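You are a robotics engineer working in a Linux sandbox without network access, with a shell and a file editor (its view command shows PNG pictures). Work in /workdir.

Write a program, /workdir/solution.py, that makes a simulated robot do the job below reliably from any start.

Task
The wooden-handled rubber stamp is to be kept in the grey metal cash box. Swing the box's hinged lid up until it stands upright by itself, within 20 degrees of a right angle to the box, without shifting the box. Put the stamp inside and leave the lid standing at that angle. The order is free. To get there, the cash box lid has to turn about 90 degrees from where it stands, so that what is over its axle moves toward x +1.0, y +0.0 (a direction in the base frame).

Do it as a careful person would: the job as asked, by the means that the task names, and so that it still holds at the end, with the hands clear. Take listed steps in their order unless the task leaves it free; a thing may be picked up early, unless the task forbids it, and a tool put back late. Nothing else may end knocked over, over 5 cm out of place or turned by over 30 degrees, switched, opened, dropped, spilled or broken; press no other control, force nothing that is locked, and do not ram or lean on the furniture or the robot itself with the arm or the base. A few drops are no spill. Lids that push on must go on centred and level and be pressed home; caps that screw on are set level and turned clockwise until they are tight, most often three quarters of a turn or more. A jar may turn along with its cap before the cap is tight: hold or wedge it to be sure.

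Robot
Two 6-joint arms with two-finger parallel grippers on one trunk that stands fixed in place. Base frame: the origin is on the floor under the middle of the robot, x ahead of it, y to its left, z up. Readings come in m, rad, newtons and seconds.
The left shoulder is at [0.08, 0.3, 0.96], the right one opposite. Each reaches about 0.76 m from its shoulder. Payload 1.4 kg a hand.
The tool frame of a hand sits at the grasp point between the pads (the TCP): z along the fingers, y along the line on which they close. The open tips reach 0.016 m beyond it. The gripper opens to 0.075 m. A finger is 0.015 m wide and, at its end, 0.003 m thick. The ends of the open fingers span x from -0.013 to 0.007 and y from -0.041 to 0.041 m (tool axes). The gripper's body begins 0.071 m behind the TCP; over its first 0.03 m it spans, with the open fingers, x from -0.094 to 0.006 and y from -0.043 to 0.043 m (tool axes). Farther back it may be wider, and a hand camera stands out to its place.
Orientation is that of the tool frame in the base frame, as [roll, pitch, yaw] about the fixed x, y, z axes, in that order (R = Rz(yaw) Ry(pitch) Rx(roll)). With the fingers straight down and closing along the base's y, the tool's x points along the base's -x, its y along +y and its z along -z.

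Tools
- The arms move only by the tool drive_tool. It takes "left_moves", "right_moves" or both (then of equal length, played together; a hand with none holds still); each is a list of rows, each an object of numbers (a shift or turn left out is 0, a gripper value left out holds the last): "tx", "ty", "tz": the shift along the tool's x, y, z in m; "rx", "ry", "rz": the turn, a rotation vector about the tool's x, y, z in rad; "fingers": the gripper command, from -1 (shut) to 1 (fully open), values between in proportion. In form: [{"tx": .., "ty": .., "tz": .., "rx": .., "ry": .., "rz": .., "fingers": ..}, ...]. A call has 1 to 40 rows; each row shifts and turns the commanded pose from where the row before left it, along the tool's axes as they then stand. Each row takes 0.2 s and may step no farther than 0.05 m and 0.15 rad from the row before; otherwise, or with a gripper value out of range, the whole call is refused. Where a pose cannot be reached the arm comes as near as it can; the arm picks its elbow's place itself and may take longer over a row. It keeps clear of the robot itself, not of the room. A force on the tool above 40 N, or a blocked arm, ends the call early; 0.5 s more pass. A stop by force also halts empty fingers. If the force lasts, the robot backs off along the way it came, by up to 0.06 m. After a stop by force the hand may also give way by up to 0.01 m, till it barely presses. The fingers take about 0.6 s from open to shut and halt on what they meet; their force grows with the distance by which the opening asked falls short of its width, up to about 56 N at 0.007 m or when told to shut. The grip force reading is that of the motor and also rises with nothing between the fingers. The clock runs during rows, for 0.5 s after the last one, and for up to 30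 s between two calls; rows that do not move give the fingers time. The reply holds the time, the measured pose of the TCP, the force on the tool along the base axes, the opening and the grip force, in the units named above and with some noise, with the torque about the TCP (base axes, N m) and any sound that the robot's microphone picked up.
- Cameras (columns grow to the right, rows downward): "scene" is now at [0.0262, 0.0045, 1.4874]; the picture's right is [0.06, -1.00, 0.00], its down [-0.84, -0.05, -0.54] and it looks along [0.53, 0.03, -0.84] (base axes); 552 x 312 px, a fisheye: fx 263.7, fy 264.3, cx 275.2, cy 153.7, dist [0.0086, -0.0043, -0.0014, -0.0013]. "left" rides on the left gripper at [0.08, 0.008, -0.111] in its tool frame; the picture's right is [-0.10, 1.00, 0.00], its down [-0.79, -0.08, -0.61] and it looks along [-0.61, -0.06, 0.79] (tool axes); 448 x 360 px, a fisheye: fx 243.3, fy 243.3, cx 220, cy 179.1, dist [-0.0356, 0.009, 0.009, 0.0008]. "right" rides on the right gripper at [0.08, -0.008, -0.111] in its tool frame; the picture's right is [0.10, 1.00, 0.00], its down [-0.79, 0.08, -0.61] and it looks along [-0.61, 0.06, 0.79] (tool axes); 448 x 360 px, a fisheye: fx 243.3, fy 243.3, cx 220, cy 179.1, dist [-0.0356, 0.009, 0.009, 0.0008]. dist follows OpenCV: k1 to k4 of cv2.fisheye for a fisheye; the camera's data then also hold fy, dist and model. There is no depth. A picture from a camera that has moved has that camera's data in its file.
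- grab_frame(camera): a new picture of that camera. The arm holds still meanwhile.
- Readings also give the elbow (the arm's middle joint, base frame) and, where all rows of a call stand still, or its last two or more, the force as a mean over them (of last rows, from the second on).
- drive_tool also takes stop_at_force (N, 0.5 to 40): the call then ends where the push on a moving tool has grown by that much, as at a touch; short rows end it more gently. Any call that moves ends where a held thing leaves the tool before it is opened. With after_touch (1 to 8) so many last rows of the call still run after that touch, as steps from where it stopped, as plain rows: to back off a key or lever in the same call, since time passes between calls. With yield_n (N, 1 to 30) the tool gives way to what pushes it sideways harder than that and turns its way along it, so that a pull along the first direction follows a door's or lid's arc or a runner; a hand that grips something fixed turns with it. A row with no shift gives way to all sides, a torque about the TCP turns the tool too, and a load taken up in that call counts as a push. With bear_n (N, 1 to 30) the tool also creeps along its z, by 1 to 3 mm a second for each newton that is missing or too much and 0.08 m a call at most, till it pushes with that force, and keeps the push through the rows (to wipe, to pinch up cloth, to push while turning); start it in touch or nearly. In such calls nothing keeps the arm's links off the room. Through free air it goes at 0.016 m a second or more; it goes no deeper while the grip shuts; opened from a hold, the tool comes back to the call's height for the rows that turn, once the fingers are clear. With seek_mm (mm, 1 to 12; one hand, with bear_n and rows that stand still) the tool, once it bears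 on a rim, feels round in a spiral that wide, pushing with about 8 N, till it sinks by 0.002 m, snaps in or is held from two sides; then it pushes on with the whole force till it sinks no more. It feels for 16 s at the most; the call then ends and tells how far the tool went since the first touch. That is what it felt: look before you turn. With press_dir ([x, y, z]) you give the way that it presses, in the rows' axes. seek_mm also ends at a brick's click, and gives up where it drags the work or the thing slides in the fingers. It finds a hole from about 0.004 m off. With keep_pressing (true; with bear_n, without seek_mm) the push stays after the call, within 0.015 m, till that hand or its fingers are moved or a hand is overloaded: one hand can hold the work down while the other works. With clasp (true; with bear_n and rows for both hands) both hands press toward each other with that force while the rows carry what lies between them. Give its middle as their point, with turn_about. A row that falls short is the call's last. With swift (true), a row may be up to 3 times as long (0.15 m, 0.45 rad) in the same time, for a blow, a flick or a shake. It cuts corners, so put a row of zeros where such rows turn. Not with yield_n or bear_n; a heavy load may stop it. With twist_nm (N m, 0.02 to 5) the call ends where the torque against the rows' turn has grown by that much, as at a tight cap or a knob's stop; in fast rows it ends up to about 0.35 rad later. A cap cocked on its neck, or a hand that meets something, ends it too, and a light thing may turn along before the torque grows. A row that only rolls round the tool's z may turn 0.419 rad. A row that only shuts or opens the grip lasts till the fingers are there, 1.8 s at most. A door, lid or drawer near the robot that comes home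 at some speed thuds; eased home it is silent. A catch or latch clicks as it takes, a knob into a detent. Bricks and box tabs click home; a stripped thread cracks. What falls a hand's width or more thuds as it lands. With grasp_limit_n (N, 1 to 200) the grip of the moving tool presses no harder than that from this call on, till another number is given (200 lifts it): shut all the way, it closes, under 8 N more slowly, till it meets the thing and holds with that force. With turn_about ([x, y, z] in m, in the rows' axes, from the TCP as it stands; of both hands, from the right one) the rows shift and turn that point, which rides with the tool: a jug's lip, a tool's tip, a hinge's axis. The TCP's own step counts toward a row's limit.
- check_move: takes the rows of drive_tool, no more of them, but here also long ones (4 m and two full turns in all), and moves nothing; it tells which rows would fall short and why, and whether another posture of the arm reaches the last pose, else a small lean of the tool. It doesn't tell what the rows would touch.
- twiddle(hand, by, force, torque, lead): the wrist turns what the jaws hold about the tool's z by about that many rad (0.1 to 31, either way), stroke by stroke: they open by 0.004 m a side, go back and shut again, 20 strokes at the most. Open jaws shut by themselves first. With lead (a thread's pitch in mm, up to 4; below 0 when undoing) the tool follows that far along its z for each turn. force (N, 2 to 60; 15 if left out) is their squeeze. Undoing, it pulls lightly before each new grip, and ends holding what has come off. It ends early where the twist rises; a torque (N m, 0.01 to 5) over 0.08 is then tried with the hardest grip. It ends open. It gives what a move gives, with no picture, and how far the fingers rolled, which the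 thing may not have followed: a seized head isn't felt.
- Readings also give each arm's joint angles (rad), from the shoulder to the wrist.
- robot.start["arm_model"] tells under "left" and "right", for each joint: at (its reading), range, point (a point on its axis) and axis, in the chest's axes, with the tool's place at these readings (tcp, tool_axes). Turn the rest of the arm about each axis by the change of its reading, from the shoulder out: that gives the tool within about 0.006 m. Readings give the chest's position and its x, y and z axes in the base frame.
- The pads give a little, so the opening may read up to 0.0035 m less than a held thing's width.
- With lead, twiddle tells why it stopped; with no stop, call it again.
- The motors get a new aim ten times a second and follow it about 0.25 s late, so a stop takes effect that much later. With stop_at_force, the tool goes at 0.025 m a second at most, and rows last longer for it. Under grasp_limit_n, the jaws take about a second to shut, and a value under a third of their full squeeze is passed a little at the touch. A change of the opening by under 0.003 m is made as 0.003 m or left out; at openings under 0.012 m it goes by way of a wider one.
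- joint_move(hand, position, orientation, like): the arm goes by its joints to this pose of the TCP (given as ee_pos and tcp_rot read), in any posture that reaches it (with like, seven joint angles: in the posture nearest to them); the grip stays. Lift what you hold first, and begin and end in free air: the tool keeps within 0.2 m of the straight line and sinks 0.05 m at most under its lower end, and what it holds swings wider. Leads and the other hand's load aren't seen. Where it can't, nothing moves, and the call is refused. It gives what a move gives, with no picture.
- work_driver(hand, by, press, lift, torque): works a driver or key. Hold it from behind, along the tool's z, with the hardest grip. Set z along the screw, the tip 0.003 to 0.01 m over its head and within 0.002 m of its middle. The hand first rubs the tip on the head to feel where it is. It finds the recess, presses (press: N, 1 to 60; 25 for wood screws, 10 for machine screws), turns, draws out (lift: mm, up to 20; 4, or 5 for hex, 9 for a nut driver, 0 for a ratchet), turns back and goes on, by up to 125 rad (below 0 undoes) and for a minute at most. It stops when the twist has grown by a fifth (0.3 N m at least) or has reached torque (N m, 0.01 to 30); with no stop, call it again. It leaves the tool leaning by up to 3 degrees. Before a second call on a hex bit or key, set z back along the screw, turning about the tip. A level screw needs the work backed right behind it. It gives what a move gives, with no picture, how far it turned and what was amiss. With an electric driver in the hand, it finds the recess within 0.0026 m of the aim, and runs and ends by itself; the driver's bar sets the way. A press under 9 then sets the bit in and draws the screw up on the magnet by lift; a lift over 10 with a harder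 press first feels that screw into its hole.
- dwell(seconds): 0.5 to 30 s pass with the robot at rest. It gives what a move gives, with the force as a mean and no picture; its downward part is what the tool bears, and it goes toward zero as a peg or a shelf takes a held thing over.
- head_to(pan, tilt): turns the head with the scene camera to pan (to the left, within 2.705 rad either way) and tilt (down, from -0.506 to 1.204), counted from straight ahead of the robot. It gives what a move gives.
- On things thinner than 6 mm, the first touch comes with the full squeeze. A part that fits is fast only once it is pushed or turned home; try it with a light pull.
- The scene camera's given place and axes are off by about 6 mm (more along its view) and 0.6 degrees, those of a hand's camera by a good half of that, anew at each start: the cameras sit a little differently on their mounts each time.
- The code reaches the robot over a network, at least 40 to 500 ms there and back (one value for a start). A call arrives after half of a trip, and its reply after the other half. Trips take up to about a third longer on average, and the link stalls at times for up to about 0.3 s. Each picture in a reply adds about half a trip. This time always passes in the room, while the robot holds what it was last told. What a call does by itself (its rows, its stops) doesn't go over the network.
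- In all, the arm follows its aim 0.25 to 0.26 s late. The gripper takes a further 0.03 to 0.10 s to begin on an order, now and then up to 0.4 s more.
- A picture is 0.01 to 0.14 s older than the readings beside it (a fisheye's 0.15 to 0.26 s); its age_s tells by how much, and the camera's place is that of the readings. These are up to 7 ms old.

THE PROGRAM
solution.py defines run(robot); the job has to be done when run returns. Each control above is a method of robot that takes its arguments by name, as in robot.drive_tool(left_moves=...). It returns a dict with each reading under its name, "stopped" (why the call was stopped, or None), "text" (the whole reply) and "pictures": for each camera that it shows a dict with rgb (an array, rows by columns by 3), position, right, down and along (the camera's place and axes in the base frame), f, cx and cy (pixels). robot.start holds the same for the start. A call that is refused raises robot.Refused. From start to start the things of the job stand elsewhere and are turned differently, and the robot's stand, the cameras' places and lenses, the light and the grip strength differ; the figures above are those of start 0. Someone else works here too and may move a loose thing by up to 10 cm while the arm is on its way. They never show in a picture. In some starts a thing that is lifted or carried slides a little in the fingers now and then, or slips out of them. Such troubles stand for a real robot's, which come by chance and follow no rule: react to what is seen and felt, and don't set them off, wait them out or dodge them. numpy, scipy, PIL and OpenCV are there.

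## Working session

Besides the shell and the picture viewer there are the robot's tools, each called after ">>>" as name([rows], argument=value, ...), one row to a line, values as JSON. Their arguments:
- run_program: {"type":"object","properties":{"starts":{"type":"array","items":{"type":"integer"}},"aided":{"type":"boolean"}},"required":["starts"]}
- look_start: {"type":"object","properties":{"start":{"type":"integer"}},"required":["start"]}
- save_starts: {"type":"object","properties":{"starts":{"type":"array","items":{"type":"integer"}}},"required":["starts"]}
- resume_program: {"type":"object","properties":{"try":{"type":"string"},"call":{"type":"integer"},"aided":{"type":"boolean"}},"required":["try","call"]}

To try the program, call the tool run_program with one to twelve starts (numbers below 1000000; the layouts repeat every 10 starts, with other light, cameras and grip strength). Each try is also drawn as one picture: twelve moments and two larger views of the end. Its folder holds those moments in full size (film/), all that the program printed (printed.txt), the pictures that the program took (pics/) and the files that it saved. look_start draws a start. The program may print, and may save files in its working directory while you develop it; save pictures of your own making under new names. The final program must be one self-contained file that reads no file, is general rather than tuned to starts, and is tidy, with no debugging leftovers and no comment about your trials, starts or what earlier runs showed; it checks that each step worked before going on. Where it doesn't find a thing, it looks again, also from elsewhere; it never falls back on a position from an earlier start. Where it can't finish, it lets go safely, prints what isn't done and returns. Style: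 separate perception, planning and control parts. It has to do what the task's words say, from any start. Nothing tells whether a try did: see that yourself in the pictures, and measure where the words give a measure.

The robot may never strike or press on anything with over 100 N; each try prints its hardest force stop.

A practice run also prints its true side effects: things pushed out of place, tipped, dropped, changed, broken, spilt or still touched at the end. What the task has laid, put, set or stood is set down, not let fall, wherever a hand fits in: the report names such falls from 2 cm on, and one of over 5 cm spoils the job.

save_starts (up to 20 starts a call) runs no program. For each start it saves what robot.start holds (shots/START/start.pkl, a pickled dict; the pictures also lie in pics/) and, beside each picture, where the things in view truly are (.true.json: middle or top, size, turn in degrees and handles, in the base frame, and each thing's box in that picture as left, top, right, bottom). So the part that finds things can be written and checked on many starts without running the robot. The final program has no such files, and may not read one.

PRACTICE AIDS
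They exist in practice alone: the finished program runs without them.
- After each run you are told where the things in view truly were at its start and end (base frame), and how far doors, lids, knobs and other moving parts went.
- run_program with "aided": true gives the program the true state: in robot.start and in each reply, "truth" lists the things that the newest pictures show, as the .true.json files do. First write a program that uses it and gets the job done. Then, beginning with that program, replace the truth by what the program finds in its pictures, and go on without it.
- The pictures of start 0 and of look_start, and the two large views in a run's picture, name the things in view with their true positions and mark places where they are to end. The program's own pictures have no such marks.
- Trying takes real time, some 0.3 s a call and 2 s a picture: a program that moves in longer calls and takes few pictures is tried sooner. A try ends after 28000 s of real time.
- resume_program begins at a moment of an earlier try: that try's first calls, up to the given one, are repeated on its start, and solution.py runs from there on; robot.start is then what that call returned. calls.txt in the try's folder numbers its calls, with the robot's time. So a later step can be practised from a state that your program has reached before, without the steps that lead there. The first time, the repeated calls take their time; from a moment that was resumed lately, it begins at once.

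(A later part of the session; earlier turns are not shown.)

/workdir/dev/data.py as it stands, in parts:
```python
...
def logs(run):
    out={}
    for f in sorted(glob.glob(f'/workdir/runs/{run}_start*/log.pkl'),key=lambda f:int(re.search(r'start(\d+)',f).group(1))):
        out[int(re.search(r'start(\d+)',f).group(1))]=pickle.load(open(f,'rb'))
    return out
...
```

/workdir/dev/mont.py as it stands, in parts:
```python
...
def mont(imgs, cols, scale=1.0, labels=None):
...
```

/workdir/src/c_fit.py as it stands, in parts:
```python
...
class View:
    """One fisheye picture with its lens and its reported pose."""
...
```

```bash
cd /workdir && cat src/f_plan.py src/g_planlid.py src/j_control.py dev/e2.py dev/note.py
```

```text
# =============================================================================
# Planning: reach, clearance and ways through free air
# =============================================================================

class Trouble(Exception):
    """A step of the job did not work."""


def tool_turn(heading, tilt, roll=0.0):
    """The tool leaning from straight down toward a heading, then rolled about its fingers."""
    return turn(heading * Z) @ turn(-tilt * Y) @ np.diag([-1.0, 1, -1]) @ turn(roll * Z)


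def tool_with(point, at, R):
    """The tool pose with this rotation that puts a point of the tool at a place."""
    return Pose(at - R @ point, R)


class Arm:
    """Kinematics of one arm, for stacks of joint angles."""

    def __init__(self, start, side):
        model = start["arm_model"][side]
        chest = Pose(start["chest position"], np.transpose(start["chest axes"]))
        limits = np.array(model["range"])
        self.moving = limits[:, 1] > limits[:, 0]
        self.low, self.high = (limits[self.moving] + (0.05, -0.05)).T
        self.rest = np.array(model["at"])[self.moving]
        self.points = chest(model["point"])[self.moving]
        self.axes = unit(np.array(model["axis"])[self.moving] @ chest.R.T)
        self.tool = chest @ Pose(model["tcp"], np.transpose(model["tool_axes"]))
        self.base = self.points[0]

    def heading_to(self, point):
        return np.arctan2(point[1] - self.base[1], point[0] - self.base[0])

    def forward(self, angles):
        """Tool positions, rotations and Jacobians."""
        R, p = np.tile(np.eye(3), (len(angles), 1, 1)), np.zeros((len(angles), 3))
        joints = []
        for point, axis, angle in zip(self.points, self.axes, (angles - self.rest).T):
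            pivot = R @ point + p
            joints.append((pivot, R @ axis))
            R = R @ turn(angle[:, None] * axis)
            p = pivot - R @ point
        tcp = R @ self.tool.p + p
        columns = [np.c_[np.cross(axis, tcp - pivot), axis] for pivot, axis in joints]
        return tcp, R @ self.tool.R, np.stack(columns, axis=-1)

    def solve(self, poses):
        """Joint angles for tool poses, and whether each pose is reached."""
        places, turns = np.array([t.p for t in poses]), np.array([t.R for t in poses])
        angles = np.tile(self.rest, (len(poses), 1))
        weight = np.array([1, 1, 1, 0.2, 0.2, 0.2])[:, None]
        for _ in range(35):
            p, R, J = self.forward(angles)
            miss = weight * np.c_[places - p, turn_vector(turns @ np.swapaxes(R, 1, 2))][..., None]
            J = weight * J
            Jt = np.swapaxes(J, 1, 2)
            step = np.linalg.solve(Jt @ J + 1e-4 * np.eye(J.shape[2]), Jt @ miss)[..., 0]
            step /= np.maximum(1, np.abs(step).max(axis=1, keepdims=True) / 0.3)
            angles = np.clip(angles + step, self.low, self.high)
        return angles, np.linalg.norm(miss[..., 0], axis=1) < 0.001

    def reaches(self, poses):
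        return self.solve(poses)[1]

    def sweep(self, stops):
        """Tool poses on the way through several postures."""
        legs = [np.linspace(a, b, 2 + int(np.abs(b - a).max() / 0.09))[1:]
                for a, b in zip(stops, stops[1:])]
        return [Pose(p, R) for p, R, _ in zip(*self.forward(np.concatenate(legs)))]


def filled(body):
    """Points that fill a convex body given by its corners."""
    pairs = np.array(list(itertools.combinations(body, 2)))
    return np.r_[body, *[pairs[:, 0] * s + pairs[:, 1] * (1 - s) for s in (0.25, 0.5, 0.75)]]


def hand_points(opening, mount):
    bodies = [finger_body(opening, -1), finger_body(opening, 1), PALM_BODY, WRIST_BODY,
              mount(CAMERA_BODY)]
    stalk = np.linspace(mount(-0.02 * Z), (-0.01, 0, -0.14), 8)
    return np.concatenate([filled(body) for body in bodies] + [stalk])


def block_distance(points, low, high):
    beyond = np.maximum(np.subtract(low, points), np.subtract(points, high))
    return np.linalg.norm(np.maximum(beyond, 0), axis=-1) + np.minimum(beyond.max(axis=-1), 0)


class Site:
    """What is known of the work place: the box (and so the table) and its lid's angle."""

    def __init__(self, box):
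        self.box, self.lid = box, 0.0

    def box_clearance(self, points):
        local = self.box.inv(points)
        from_wall = np.abs(block_distance(local[..., :2], (-BOX_X, -BOX_Y), (BOX_X, BOX_Y)))
        walls = np.hypot(from_wall, np.maximum(local[..., 2] - BOX_RIM, 0)) - BOX_WALL
        on_lid = lid_at(self.lid).inv(local)
        lid = block_distance(on_lid, (-BOX_X - LIP_DEPTH, -BOX_Y, BOX_RIM), (BOX_X, BOX_Y, LID_TOP))
        handle = block_distance(on_lid, (-0.008, -0.06, LID_TOP), (0.008, 0.06, CARRY_HANDLE_TOP))
        return np.minimum(walls, np.minimum(lid, handle)).min(axis=-1)

    def clearance(self, points):
        """Least distance of points from the box, its lid and the table."""
        return np.minimum(self.box_clearance(points), points[..., 2].min(axis=-1) - self.box.p[2])


def plan_route(arm, site, body, start, goal, margin=0.035):
    """Tool poses from start to goal that keep a body (tool frame) clear of box and table."""
    def room(poses):
        return site.clearance(np.array([pose(body) for pose in poses]))

    def aside(pose, up, back):
        return pose.shifted(up * Z - back * unit((pose.p - arm.base) * (1, 1, 0)))

    ends = room([start, goal]) - 0.004
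    detours = [(0, 0), (0.04, 0.04), (0.08, 0), (0.08, 0.1), (0.14, 0.03), (0.02, 0.12)]
    for first, last in sorted(itertools.product(detours, detours), key=np.sum):
        stops, reached = arm.solve([start, aside(start, *first), aside(goal, *last), goal])
        if not reached[1:].all():
            continue
        route = arm.sweep(stops)
        gone = np.array([[pose.gap(end)[0] for end in (start, goal)] for pose in route])
        if np.all(room(route) >= np.minimum(margin, (ends + 0.15 * gone).min(axis=1))):
            return route
    raise Trouble("no clear way for the hand")


# =============================================================================
# Planning: the lid
# =============================================================================

class LidPlan:
    """Tool poses for lifting the lid by its lip with the lower of the two open fingers.

    The hand lies on its side with its camera outward; the finger works beside the lock.
    """

    START_RADIUS, END_RADIUS = HINGE[0] + BOX_X, 0.145
    END_ANGLE = np.radians(97)

    def __init__(self, arm, box):
        self.box = box
        self.outward = np.sign(arm.base[1])
        self.tip = FINGERTIP - self.outward * FULL_OPENING / 2 * Y
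        self.lane = -self.outward * 0.021
        for self.tilt, self.swivel in itertools.product(np.radians([74, 71, 68, 64, 60]),
                                                        np.radians([8, 0, 16, -10])):
            if arm.reaches(self.all_poses()).all():
                return
        raise Trouble("the lid is out of reach")

    def all_poses(self):
        arc = [self.on_arc(angle) for angle in np.linspace(0, self.END_ANGLE + 0.1, 6)]
        return [self.lookout(0), self.before_wall(0.03, 0.036), self.before_wall(0, 0.04), *arc]

    def pose(self, place, tilt, swivel):
        R = tool_turn(self.outward * swivel, tilt, self.outward * np.pi / 2)
        return self.box @ tool_with(self.tip, np.asarray(place), R)

    def lookout(self, number):
        """One of several poses from which the hand's camera sees the whole box."""
        gap, side, height, tilt = [(0.07, 0, 0.125, 58), (0.08, 0.02, 0.165, 48),
                                   (0.05, -0.02, 0.19, 40)][number % 3]
        return self.pose((-BOX_X - gap, self.outward * side, height), *np.radians([tilt, 12]))

    def before_wall(self, gap, height):
        return self.pose((-BOX_X - gap, self.lane, height), self.tilt, self.swivel)

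    def on_arc(self, angle):
        """The finger at an angle about the hinge: under the lip at first, later inside the lid."""
        radius = np.interp(angle, np.radians([35, 65]), [self.START_RADIUS, self.END_RADIUS])
        place = HINGE + radius * np.array([-np.cos(angle), 0, np.sin(angle)]) + self.lane * Y
        return self.pose(place, np.interp(angle, np.radians([10, 70]), [self.tilt, np.radians(82)]),
                         np.interp(angle, np.radians([45, 90]), [self.swivel, np.radians(-5)]))

    def tip_place(self, tool):
        """The fingertip in the box frame."""
        return self.box.inv(tool(self.tip))

    def tip_polar(self, tool):
        """The fingertip's angle about the hinge and its distance from it."""
        x, _, z = self.tip_place(tool) - HINGE
        return np.arctan2(z, -x), np.hypot(x, z)


# =============================================================================
# Control: one hand
# =============================================================================

class Stopped(Trouble):
    """The robot ended a move early."""


class Hand:
    """Drives one hand and keeps track of where it truly is.

    Three poses differ on this soft arm: `aim` is commanded, `read` is what the motors report
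    and `pose` is that reading corrected by what the hand's camera saw of the box.
    """

    def __init__(self, robot, side):
        self.robot, self.side = robot, side
        self.arm = Arm(robot.start, side)
        self.drift, self.twist = np.zeros(3), np.eye(3)
        self.located = self.calibrated = False
        self.take(robot.start)
        self.aim = self.read
        self.finger_views = []
        self.mount = self.nominal_mount = self.read.inv @ self.grab().pose

    def take(self, reply):
        R = Rotation.from_euler("xyz", reply[self.side + "_tcp_rot"]).as_matrix()
        self.read = Pose(reply[self.side + "_ee_pos"], R)
        self.opening = reply[self.side + "_opening"]
        self.reply = reply  #DEV

    @property
    def pose(self):
        return Pose(self.read.p + self.drift, self.read.R @ self.twist)

    @property
    def camera(self):
        return self.pose @ self.mount

    def as_read(self, pose):
        return Pose(pose.p - self.drift, pose.R @ self.twist.T)

    def set_camera(self, camera):
        """Takes this as the camera's true pose from now on."""
        pose = camera @ self.mount.inv
        self.drift, self.twist = pose.p - self.read.p, self.read.R.T @ pose.R
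        self.located = True

    def grab(self):
        picture = self.robot.grab_frame(camera=self.side)["pictures"][self.side]
        if not self.calibrated and self.opening > FULL_OPENING - 0.001:
            self.finger_views.append(View(picture))
        return View(picture)

    def look(self):
        """A picture of the hand's camera in which the hand itself is ruled out."""
        view = self.grab()
        if not self.calibrated and len(self.finger_views) > 1:
            mount = fit_mount(self.finger_views[-3:], self.nominal_mount)
            if mount is not None:
                self.mount, self.calibrated = mount, True
        for body in (finger_body(self.opening, -1), finger_body(self.opening, 1),
                     PALM_BODY, WRIST_BODY):
            view.hide(self.mount.inv(body))
        keep(view, side=self.side, pose=self.pose, read=self.read, mount=self.mount, opening=self.opening, truth=self.reply.get("truth"))  #DEV
        return view

    def send(self, rows):
        for first in range(0, len(rows), 40):
            reply = self.robot.drive_tool(**{self.side + "_moves": rows[first:first + 40]})
            self.take(reply)
            if reply["stopped"]:
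                self.aim = self.read
                note("STOP", reply["text"])  #DEV
                raise Stopped(str(reply["stopped"]))
        trace(self)  #DEV

    def drive(self, aims, stride, rests=1):
        """Moves the aim through poses, by `stride` metres a row at most, then lets it rest."""
        rows = []
        for goal in aims:
            start = self.aim
            distance, angle = start.gap(goal)
            count = max(1, int(np.ceil(max(distance / stride, angle / 0.14))))
            for share in np.arange(1, count + 1) / count:
                step = self.aim.inv @ start.toward(goal, share)
                values = np.r_[step.p, turn_vector(step.R)].tolist()
                rows.append(dict(zip(("tx", "ty", "tz", "rx", "ry", "rz"), values)))
                self.aim = start.toward(goal, share)
        self.send(rows + [{"tx": 0.0}] * rests)

    def move(self, poses, stride=0.035):
        self.drive([self.as_read(pose) for pose in poses], stride)

    def move_on(self, goal, point, stride=0.008):
        """Moves the aim by what a point of the tool lacks to its goal; the arm's lag carries over."""
        R = self.as_read(goal).R
        self.drive([tool_with(point, self.aim(point) + goal(point) - self.pose(point), R)], stride)

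    def set_fingers(self, opening):
        self.send([{"fingers": float(2 * opening / FULL_OPENING - 1)}] * 3)


def locate(hand, site):
    view = hand.look()
    wide = not hand.located
    guess = Guess(hand.camera.inv @ site.box, spread(0.014, 0.06) if wide else spread(0.003, 0.012), hand.mount.inv.p)
    fit = EdgeFit([view], SHUT_BOX, guess, search_edges([view], SHUT_BOX, guess, 8 if wide else 3))
    hand.set_camera(site.box @ fit.pose.inv)
    note('locate', fit.support(), fit.support('top'), fit.support('seam'), fit.support('lip'), hand.drift*1e3, np.degrees(turn_vector(hand.twist)))
def run(robot):
    robot.head_to(pan=0.0, tilt=0.9); robot.dwell(seconds=0.5)
    hand = Hand(robot, 'left')
    scene=lambda: View(robot.grab_frame(camera='scene')['pictures']['scene'])
    site = Site(find_shut_box(scene(), 0.76))
    plan = LidPlan(hand.arm, site.box); note('plan', np.degrees([plan.tilt, plan.swivel]))
    body = hand_points(FULL_OPENING, hand.mount)
    tell = lambda: note('tip', 1e3*(plan.tip_place(hand.pose)+(BOX_X,0,0)), np.degrees(plan.tip_polar(hand.pose)[0]), 1e3*plan.tip_polar(hand.pose)[1])
    hand.move(plan_route(hand.arm, site, body, hand.pose, plan.lookout(0))); locate(hand, site)
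    hand.move([plan.before_wall(0.04, 0.06), plan.before_wall(0.028, 0.036)], 0.02); locate(hand, site); tell()
    hand.move_on(plan.before_wall(0.010, 0.042), plan.tip); locate(hand, site); tell()
    hand.move_on(plan.before_wall(0.001, 0.048), plan.tip, 0.004); tell()
    for k in range(6):
        hand.move_on(plan.before_wall(0.001, plan.tip_place(hand.pose)[2]+0.012), plan.tip); tell()
        if plan.tip_polar(hand.pose)[0] > np.radians(3): break
    for k in range(25):
        a, r = plan.tip_polar(hand.pose)
        if k in (1,4,7,10): hand.look()
        if a > plan.END_ANGLE - 0.02: break
        goal = plan.on_arc(min(a + np.radians(7), plan.END_ANGLE))
        ga, gr = plan.tip_polar(goal)
        goal = goal.shifted(site.box.R @ (max(0, r - gr - 0.006) * np.array([-np.cos(ga), 0, np.sin(ga)])))
        hand.move_on(goal, plan.tip); tell()
    hand.move([hand.pose.shifted(site.box.R @ (-0.1, 0, 0))]); hand.look()
    hand.move([plan.lookout(1)]); hand.look()
    hand.move(plan_route(hand.arm, site, body, hand.pose, Pose((0.30,0.32,0.98),tool_turn(0.1,0.35))))
    keep(scene(), side='scene', box=site.box)
np.set_printoptions(precision=4, suppress=True, linewidth=200)  #DEV
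def note(*a): print(*[np.round(x, 4) if isinstance(x, (float, list)) else x for x in a])  #DEV
import pickle  #DEV
KEPT = []  #DEV
def keep(view, **k):  #DEV
    KEPT.append(dict(rgb=view.rgb.astype(np.uint8), usable=view.usable, vpose=(view.pose.p, view.pose.R), focal=view.focal, centre=view.centre, lens=view.lens, **{a: ((b.p, b.R) if isinstance(b, Pose) else b) for a, b in k.items()}))  #DEV
    pickle.dump(KEPT[-1], open("kept.pkl", "ab"))  #DEV
def trace(h):  #DEV
    T = {t['name']: t for t in h.reply.get('truth', [])}  #DEV
    extra = [l for l in h.reply['text'].split('\n') if not l.startswith(('time', 'left', 'right', 'chest', 'head'))]  #DEV
    note('   .', h.side[0], h.reply['time'], h.pose.p, 'lag', (1e3 * (h.aim.p - h.read.p)).round(1), 'F', h.reply[h.side + '_force'], 'op', h.opening, *([T.get('cash box lid', {}).get('now'), T.get('cash box', {}).get('centre'), T.get('cash box', {}).get('yaw'), *[T.get('rubber stamp', {}).get(k) for k in ('centre', 'yaw', 'tilt')]] if T else []), *extra)  #DEV
```

```bash
cd /workdir && cat dev/env.py dev/data.py dev/show.py dev/mont.py; cat runs/008_start0/printed.txt | cut -c1-230; ls runs/008_start0 runs/008_start0/*/
```

```text
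import sys,glob,pickle,time,json; sys.path.insert(0,'/workdir/dev')
from mont import mont
from data import *
for f in sorted(glob.glob('/workdir/src/*.py'))+['/workdir/dev/note.py']: exec(compile(open(f).read(),f,'exec'))
def toolpose(r,side): return Pose(r[side+'_ee_pos'],Rotation.from_euler('xyz',r[side+'_tcp_rot']).as_matrix())
def loadv(f):
    p=json.load(open(f[:-4]+'.json')); p['rgb']=cv2.imread(f)[:,:,::-1].copy(); return View(p)
def canvas(v,s=2,gam=.7): return cv2.resize((255*(v.rgb[:,:,::-1]/255)**gam).astype(np.uint8),None,fx=s,fy=s,interpolation=2)
def dots(im,px,s,col):
    for p in px: cv2.circle(im,tuple(int(round(q)) for q in((p+.5)*s-.5)),1,col,-1)
    return im
def draw(v,fit,s=2):
    im=canvas(v,s); px=v.pixels(fit.pose(fit.debug[0]['point']))
    dots(im,px[fit.hits],s,(0,255,0)); return dots(im,px[~fit.hits],s,(0,0,255))
import pickle,glob,re
def logs(run):
    out={}
    for f in sorted(glob.glob(f'/workdir/runs/{run}_start*/log.pkl'),key=lambda f:int(re.search(r'start(\d+)',f).group(1))):
        out[int(re.search(r'start(\d+)',f).group(1))]=pickle.load(open(f,'rb'))
    return out
def truth(*rs):
    T={}
    for r in rs: T.update({t['name']:t for t in r.get('truth',[])})
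    return T
import sys,glob; sys.path.insert(0,'dev')
from mont import *
def g(f,gam=0.7):
    return (255*(cv2.imread(f)/255.)**gam).astype(np.uint8)
run,cam,cols,scale=sys.argv[1],sys.argv[2],int(sys.argv[3]),float(sys.argv[4])
fs=sorted(glob.glob(f'runs/{run}*/pics/*{cam}.png'))[1:]
if len(sys.argv)>5 and sys.argv[5]!='-': fs=eval('fs'+sys.argv[5])
k={'left':1,'right':2,'scene':0}[cam]
ims=[np.rot90(g(f),k).copy() for f in fs]
if len(sys.argv)>6: ims=[eval('i'+sys.argv[6]) for i in ims]
cv2.imwrite('view/a.png',mont(ims,cols,scale,[f.split('/')[-1] for f in fs]))
import sys, cv2, numpy as np
def mont(imgs, cols, scale=1.0, labels=None):
    imgs=[cv2.resize(i,None,fx=scale,fy=scale,interpolation=cv2.INTER_CUBIC if scale>1 else cv2.INTER_AREA) for i in imgs]
    h=max(i.shape[0] for i in imgs); w=max(i.shape[1] for i in imgs)
    rows=(len(imgs)+cols-1)//cols
    out=np.zeros((rows*h,cols*w,3),np.uint8)
    for k,i in enumerate(imgs):
        r,c=divmod(k,cols); out[r*h:r*h+i.shape[0],c*w:c*w+i.shape[1]]=i
        if labels: cv2.putText(out,str(labels[k]),(c*w+3,r*h+14),0,0.45,(0,255,255),1)
    return out
if __name__=='__main__':
    out,cols,scale=sys.argv[1],int(sys.argv[2]),float(sys.argv[3])
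    fs=sys.argv[4:]
    cv2.imwrite(out,mont([cv2.imread(f) for f in fs],cols,scale,['/'.join(f.split('/')[-3:]).replace('pics/','').replace('.png','') for f in fs]))
scene box support [1.     1.     0.3571]
plan [74.  8.]
   . l 7.7 [0.4515 0.0951 0.9248] lag [0.8 0.7 6.7] F [ 2.2 -2.3 -1.1] op 0.0751 -0.0 [0.6   0.1   0.786] -90.0 [ 0.695 -0.129  0.799] -28.0 0
mount support 0.8182 [-0.2282 -0.2631  1.1623  0.0575 -0.3417  0.2412]
locate 1.0 1.0 1.0 1.0 [-5.6922 -8.1268 12.5958] [-1.5027 -0.1124  1.046 ]
   . l 10.9 [0.48   0.0732 0.8431] lag [ 2.8 -0.6 -0.9] F [-3.1  0.5  2.4] op 0.0751 -0.0 [0.6   0.1   0.786] -90.0 [ 0.695 -0.129  0.799] -28.0 0
locate 1.0 1.0 1.0 1.0 [-7.3626 -8.2987 11.5751] [-0.9926 -0.0758  0.8739]
tip [-32.881  -20.7235  35.8055] -5.1246 203.6952
   . l 12.9 [0.5011 0.0711 0.85  ] lag [ 2.5  0.7 -2.7] F [-3.   1.3  2.2] op 0.0751 -0.0 [0.6   0.1   0.786] -90.0 [ 0.695 -0.129  0.799] -28.0 0
locate 0.9897 0.9836 1.0 1.0 [-7.9653 -8.4763 11.3256] [-0.998  -0.3019  0.9303]
tip [ -9.9532 -22.9494  43.5793] -3.3142 180.2546
   . l 14.7 [0.5087 0.0732 0.852 ] lag [ 3.3  0.3 -0.5] F [-1.4  2.4  0.7] op 0.0751 -0.0 [0.6   0.1   0.786] -90.0 [ 0.695 -0.129  0.799] -28.0 0
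tip [ -1.9625 -20.3776  45.8441] -2.7154 172.1558
   . l 15.9 [0.5085 0.0742 0.8538] lag [ 4.4 -1.3  9.7] F [-0.6  0.7 -3.1] op 0.0751 -0.0 [0.6   0.1   0.786] -90.0 [ 0.695 -0.129  0.799] -28.0 0
tip [ -2.8424 -18.7755  47.5342] -2.1424 172.9633
   . l 17.1 [0.5097 0.0737 0.8618] lag [ 5.1 -3.1 13.7] F [-0.7  0.9 -3.5] op 0.0751 -0.0 [0.6   0.1   0.786] -90.0 [ 0.695 -0.129  0.799] -28.0 0
tip [ -2.1042 -18.9381  55.4681] 0.4887 172.1105
   . l 18.2 [0.5082 0.074  0.8635] lag [ 7.6 -5.5 24. ] F [ 0.1  0.  -5.3] op 0.0751 0.1 [0.6   0.1   0.786] -90.0 [ 0.695 -0.129  0.799] -28.0 0
tip [ -5.001  -17.6299  57.0195] 0.9885 175.0271
   . l 19.4 [0.5085 0.0734 0.8665] lag [11.3 -8.3 33. ] F [-1.6  0.9 -5.8] op 0.0751 1.0 [0.6   0.1   0.786] -90.0 [ 0.695 -0.129  0.799] -28.0 0
tip [ -5.7476 -17.5474  59.9502] 1.9391 175.8483
   . l 20.7 [0.5142 0.0691 0.8829] lag [10.3 -7.5 28.6] F [-3.2  1.9 -4.9] op 0.0751 6.8 [0.6   0.1   0.786] -90.0 [ 0.695 -0.129  0.799] -28.0 0
tip [  0.4003 -22.1101  76.3709] 7.5142 171.0687
   . l 22.1 [0.5181 0.0684 0.9031] lag [11.  -5.7 28.5] F [-1.4 -1.7 -4.1] op 0.0751 13.5 [0.6   0.1   0.786] -90.0 [ 0.695 -0.129  0.799] -28.0 0
tip [  4.6126 -22.3438  96.626 ] 14.4525 170.7922
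   . l 23.5 [0.5246 0.068  0.9251] lag [11.1 -4.1 26. ] F [-4.8  0.8 -2.8] op 0.0751 21.0 [0.6   0.1   0.786] -90.0 [ 0.695 -0.129  0.799] -28.0 0
tip [ 12.1013 -22.6227 118.7441] 22.2954 170.6569
   . l 24.9 [0.5346 0.068  0.9467] lag [10.  -2.7 22.7] F [-4.7 -0.7 -0.2] op 0.0751 29.2 [0.601 0.1   0.786] -90.0 [ 0.695 -0.129  0.799] -28.0 0
tip [ 23.4773 -22.6133 140.5387] 30.5668 170.1701
   . l 26.3 [0.551  0.0685 0.9729] lag [ 6.3 -1.8 12.1] F [-5.2  1.2 -1.3] op 0.0751 40.1 [0.601 0.1   0.786] -90.0 [ 0.695 -0.129  0.799] -28.0 0
tip [ 41.7492 -22.6847 167.0486] 41.395 170.9627
   . l 27.7 [0.5722 0.07   0.9952] lag [ 2.8 -1.7 -0.1] F [-2.   0.8  1.4] op 0.0751 51.0 [0.601 0.1   0.786] -90.0 [ 0.695 -0.129  0.799] -28.0 0
tip [ 64.7926 -22.1913 189.7445] 52.2229 171.7416
   . l 29.1 [0.5894 0.0702 1.0073] lag [ 5.  -0.4 -5.8] F [-5.2  2.9  2. ] op 0.0751 58.5 [0.601 0.1   0.786] -90.0 [ 0.695 -0.129  0.799] -28.0 0
tip [ 83.5857 -22.4422 202.2832] 59.7679 171.6256
   . l 30.5 [0.6109 0.0717 1.0024] lag [ 4.  -0.2  2.8] F [-4.2  2.9 -0.7] op 0.0751 59.6 [0.601 0.1   0.786] -90.0 [ 0.695 -0.129  0.799] -28.0 0
tip [105.0545 -21.1825 197.3789] 65.6312 157.4021
   . l 32.0 [0.6304 0.0714 1.0056] lag [4.  0.5 0.6] F [-3.9  0.5  0.9] op 0.0751 62.8 [0.601 0.1   0.786] -90.0 [ 0.695 -0.129  0.799] -28.0 0
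tip [125.02   -22.0514 200.7333] 72.9575 153.4726
   . l 33.4 [0.6517 0.073  1.0092] lag [ 2.   0.2 -4.5] F [-5.9  2.7  1.7] op 0.0751 71.2 [0.601 0.1   0.786] -90.0 [ 0.695 -0.129  0.799] -28.0 0
tip [146.812  -20.8607 204.5142] 81.2419 152.2899
   . l 34.7 [0.6707 0.0738 1.0056] lag [ 1.8 -0.4 -5.2] F [-4.7  2.5  0.2] op 0.0751 78.2 [0.601 0.1   0.786] -90.0 [ 0.695 -0.129  0.799] -28.0 0
tip [165.7318 -20.4123 200.9142] 88.3359 146.9762
   . l 36.2 [0.6865 0.0713 1.0035] lag [ 3.8  1.5 -5.6] F [-5.4  2.4  0.8] op 0.0751 105.0 [0.601 0.1   0.786] -90.0 [ 0.695 -0.129  0.799] -28.0 0
tip [181.5753 -22.8797 198.8272] 94.5696 145.289
   . l 37.2 [0.6928 0.0745 1.0024] lag [ 3.6  0.1 -5.5] F [-5.6  2.4  0.4] op 0.0751 105.0 [0.601 0.1   0.786] -90.0 [ 0.695 -0.129  0.799] -28.0 0
tip [187.8542 -19.6042 197.7272] 97.0812 144.8319
   . l 38.5 [0.5952 0.0748 0.9966] lag [-2.4  0.5  5.8] F [ 3.9 -2.3 -1.1] op 0.0751 105.0 [0.601 0.1   0.786] -90.0 [ 0.695 -0.129  0.799] -28.0 0
   . l 40.4 [0.4493 0.1221 0.9633] lag [ 0.1 -4.8  6.8] F [-2.3  2.9 -2.5] op 0.0751 105.0 [0.601 0.1   0.786] -90.0 [ 0.695 -0.129  0.799] -28.0 0
   . l 45.7 [0.3036 0.3199 0.9808] lag [-3.6  0.1 -0.8] F [ 2.6 -1.   1. ] op 0.0751 105.0 [0.601 0.1   0.786] -90.0 [ 0.695 -0.129  0.799] -28.0 0
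runs/008_start0:
calls.txt
film
film.png
kept.pkl
pics
printed.txt
solution.py

runs/008_start0/film/:
00_0s.png
01_2s.png
02_8s.png
03_13s.png
04_18s.png
05_24s.png
06_29s.png
07_35s.png
08_40s.png
09_46s.png
10_46s.png
11_46s.png

runs/008_start0/pics/:
000_left.json
000_left.png
000_right.json
000_right.png
000_scene.json
000_scene.png
003_left.json
003_left.png
004_scene.json
004_scene.png
007_left.json
007_left.png
009_left.json
009_left.png
012_left.json
012_left.png
021_left.json
021_left.png
026_left.json
026_left.png
031_left.json
031_left.png
036_left.json
036_left.png
040_left.json
040_left.png
043_left.json
043_left.png
046_scene.json
046_scene.png
```

```bash
cd /workdir && cat shots/0/pics/*scene*.true.json | head -c 3000; ls shots/0 shots/0/pics
```

```text
{"time_s": 0.0, "things": [{"name": "cash box lid", "centre": [0.598, 0.1, 0.836], "handles": [[0.513, 0.1, 0.82]], "moves": "turns", "axis": [0.0, 1.0, 0.0], "pivot": [0.686, 0.1, 0.814], "now": -0.0, "shut_open": [0.0, 105.0], "box": [219, 91, 298, 137]}, {"name": "rubber stamp", "centre": [0.695, -0.129, 0.799], "size": [0.062, 0.032, 0.078], "yaw": -28.0, "tilt": 0, "foot_top_z": [0.76, 0.838], "handles": [[0.695, -0.129, 0.821]], "box": [318, 92, 332, 114]}, {"name": "cash box", "centre": [0.6, 0.1, 0.786], "size": [0.25, 0.168, 0.053], "yaw": -90.0, "tilt": 0, "foot_top_z": [0.76, 0.813], "box": [219, 132, 297, 145]}, {"name": "job card", "centre": [0.795, 0.45, 0.76], "size": [0.127, 0.076, 0.0], "yaw": -90.0, "tilt": 0, "foot_top_z": [0.76, 0.76], "box": [186, 79, 199, 92]}]}shots/0:
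pics
start.pkl

shots/0/pics:
000_left.json
000_left.png
000_left.true.json
000_right.json
000_right.png
000_right.true.json
000_scene.json
000_scene.png
000_scene.true.json
```

View /workdir/runs/008_start0/film.png

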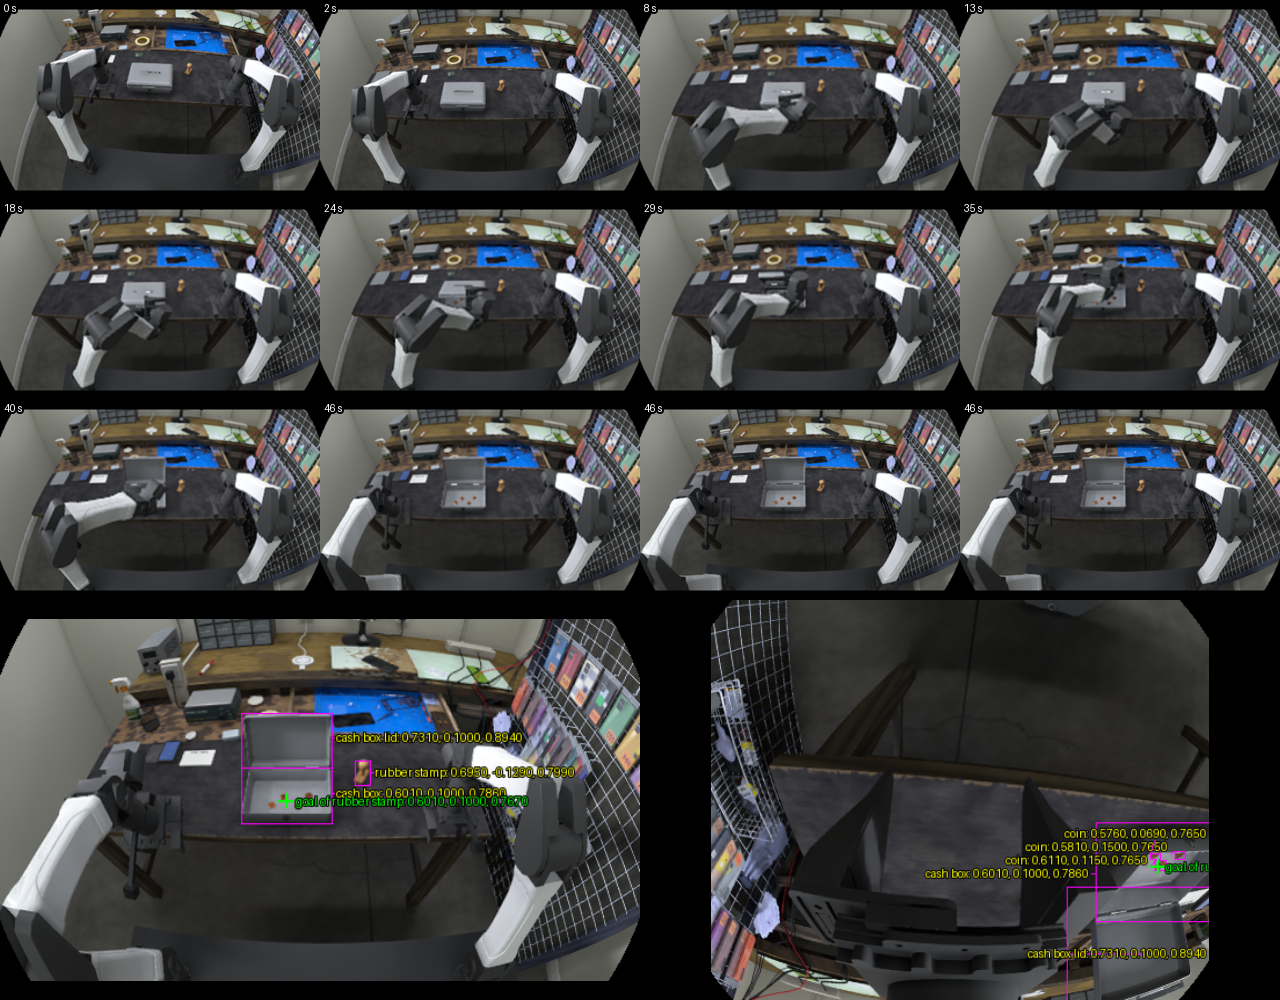

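```bash
cd /workdir && python dev/mont.py view/a.png 2 1.6 runs/008_start0/pics/040_left.png runs/008_start0/pics/043_left.png runs/008_start0/pics/046_scene.png runs/008_start0/pics/004_scene.png
```

```text
(no output)
```

View /workdir/view/a.png

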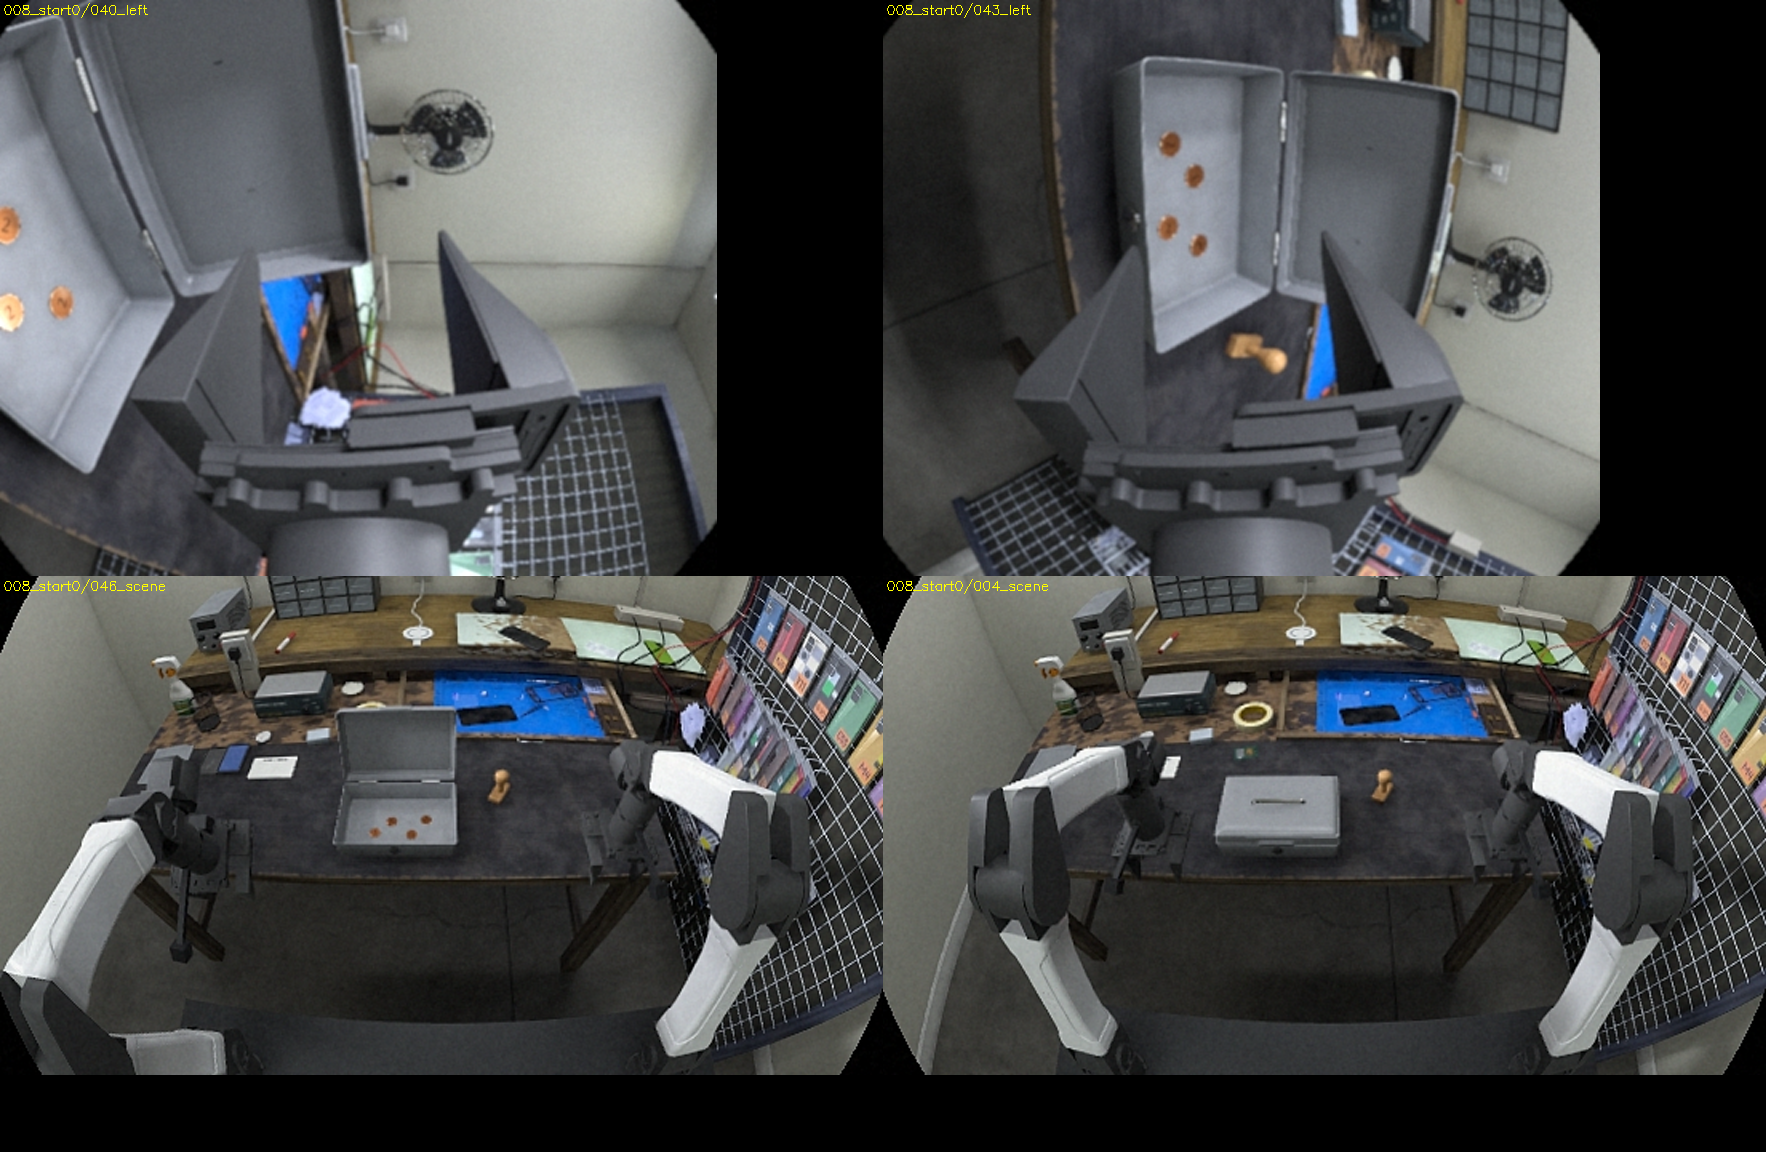

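```bash
cd /workdir && cat > /tmp/t.py <<'E'
exec(open('/workdir/dev/env.py').read())
L=logs('007')
ims=[];lab=[]
for s,(st,log) in L.items():
    for tag,cam,r in log:
        if tag=='Q':
            v=View(r['pictures'][cam]); ims.append(np.rot90(v.rgb[:,:,::-1].astype(np.uint8),2)[110:330,110:340].copy()); lab.append(f'{s}{tag}')
cv2.imwrite('view/a.png',mont(ims,4,2,lab))
E
python /tmp/t.py; cat dev/e1.py
```

```text
import pickle
def run(robot):
    L=Arm(robot,'left'); R=Arm(robot,'right')
    T={t['name']:t for t in robot.start['truth']}
    r=robot.head_to(pan=0.0,tilt=0.9)
    log=[]
    def g(c,tag):
        r=robot.grab_frame(camera=c); log.append((tag,c,r)); return r
    robot.dwell(seconds=0.5)
    T.update({t['name']:t for t in g('scene','S')['truth']})
    bx,by,_=T['cash box']['centre']; s=np.array(T['rubber stamp']['handles'][0])
    def tip(p,t=70,h=0):
        Q=tool(h,t,90); return (np.array(p)+(bx-0.084,by,0)-Q@np.array([-0.003,-0.0375,0.016]),Q)
    L.go([((bx-0.19,0.27,0.96),tool(0,30,30))]+[tip((-0.07,0.0,0.88),58,12)]*2,fingers=1); g('left','A')
    L.go([tip((-0.07,0.0,0.88),58,12)]*5,fingers=-0.7); g('left','Ac')
    L.go([tip((-0.055,-0.02,0.84),65,12)]*5,fingers=1); g('left','B')
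    L.go([tip((-0.045,-0.02,0.81),70,12)]*2); g('left','C')
    L.go([tip((-0.045,-0.02,0.81),70,0)]*2); g('left','D')
    L.go([tip((-0.0,-0.02,0.92),70,12)]*2); g('left','E')
    h=np.degrees(np.arctan2(s[1]+0.3,s[0]-0.06)); u=np.array([np.cos(np.radians(h)),np.sin(np.radians(h)),0])
    R.go([((0.40,-0.29,0.93),tool(5,15,0))]+[(s-0.13*u+(0,0,0.09),tool(h+15,35,0))]*2); g('right','P')
    R.go([(s-0.06*u+(0,0,0.04),tool(h,45,0))]*2); g('right','Q')
    pickle.dump((robot.start,log),open('log.pkl','wb'))
```

View /workdir/view/a.png

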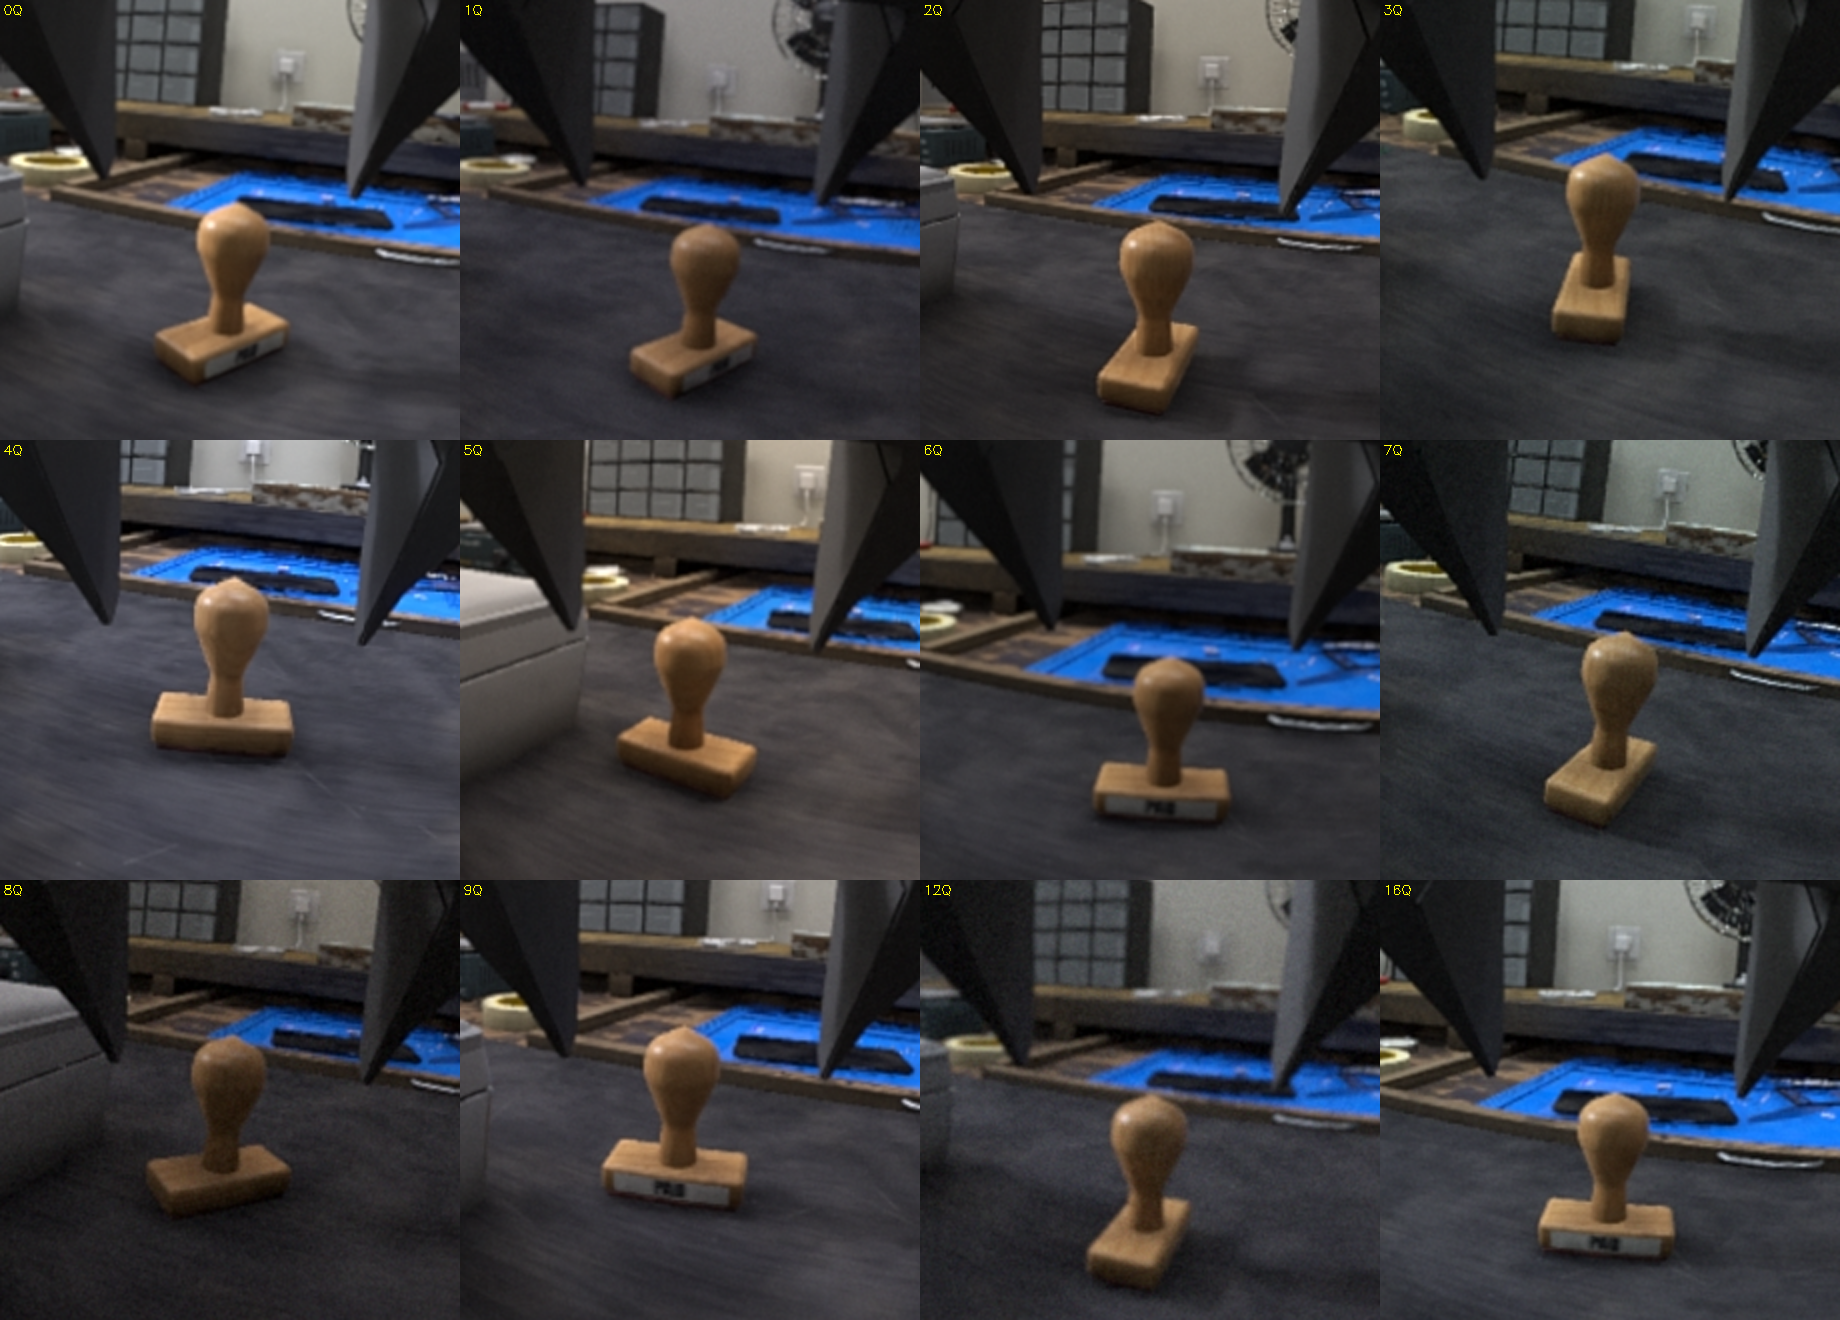

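```bash
cd /workdir && cat > /tmp/t.py <<'E'
exec(open('/workdir/dev/env.py').read())
def wood(v):
    rgb=cv2.GaussianBlur(v.rgb,(0,0),0.6)
    lit=v.grey>25
    cast=np.median((rgb[lit]+1)/(rgb[lit].mean(1,keepdims=True)+1),axis=0)
    r,g,b=np.moveaxis(rgb/cast,2,0)
    return (r-b)/(r+b+16),(r-g)/(r+g+16),cast
L=logs('007')
ims=[];lab=[]
for s,(st,log) in L.items():
    if s not in (1,4,5,7,8,12): continue
    for tag,cam,r in log:
        if tag in 'QS':
            v=View(r['pictures'][cam]); a,b,c=wood(v); print(s,tag,c)
            for m,k in((a,1.6),(b,3.5)):
                im=cv2.applyColorMap(np.clip(m*k*255,0,255).astype(np.uint8),cv2.COLORMAP_JET)
                im=np.rot90(im,2)[110:330,110:340].copy() if tag=='Q' else cv2.resize(im[70:180,260:375],None,fx=2,fy=2,interpolation=0)
                ims.append(im); lab.append(f'{s}{tag}')
cv2.imwrite('view/a.png',mont(ims,8,1,lab))
E
python /tmp/t.py
```

```text
1 S [0.9918 0.9887 1.0159]
1 Q [0.9954 0.9714 1.0406]
4 S [0.9726 0.9968 1.0264]
4 Q [0.9646 0.9708 1.0651]
5 S [1.0553 1.0008 0.9424]
5 Q [1.0679 0.9926 0.9458]
7 S [0.8754 1.0149 1.1088]
7 Q [0.9431 1.0115 1.0515]
8 S [1.0107 0.9922 0.9956]
8 Q [1.0279 0.9835 0.999 ]
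12 S [0.9459 0.9899 1.0652]
12 Q [0.9878 0.9864 1.0361]
```

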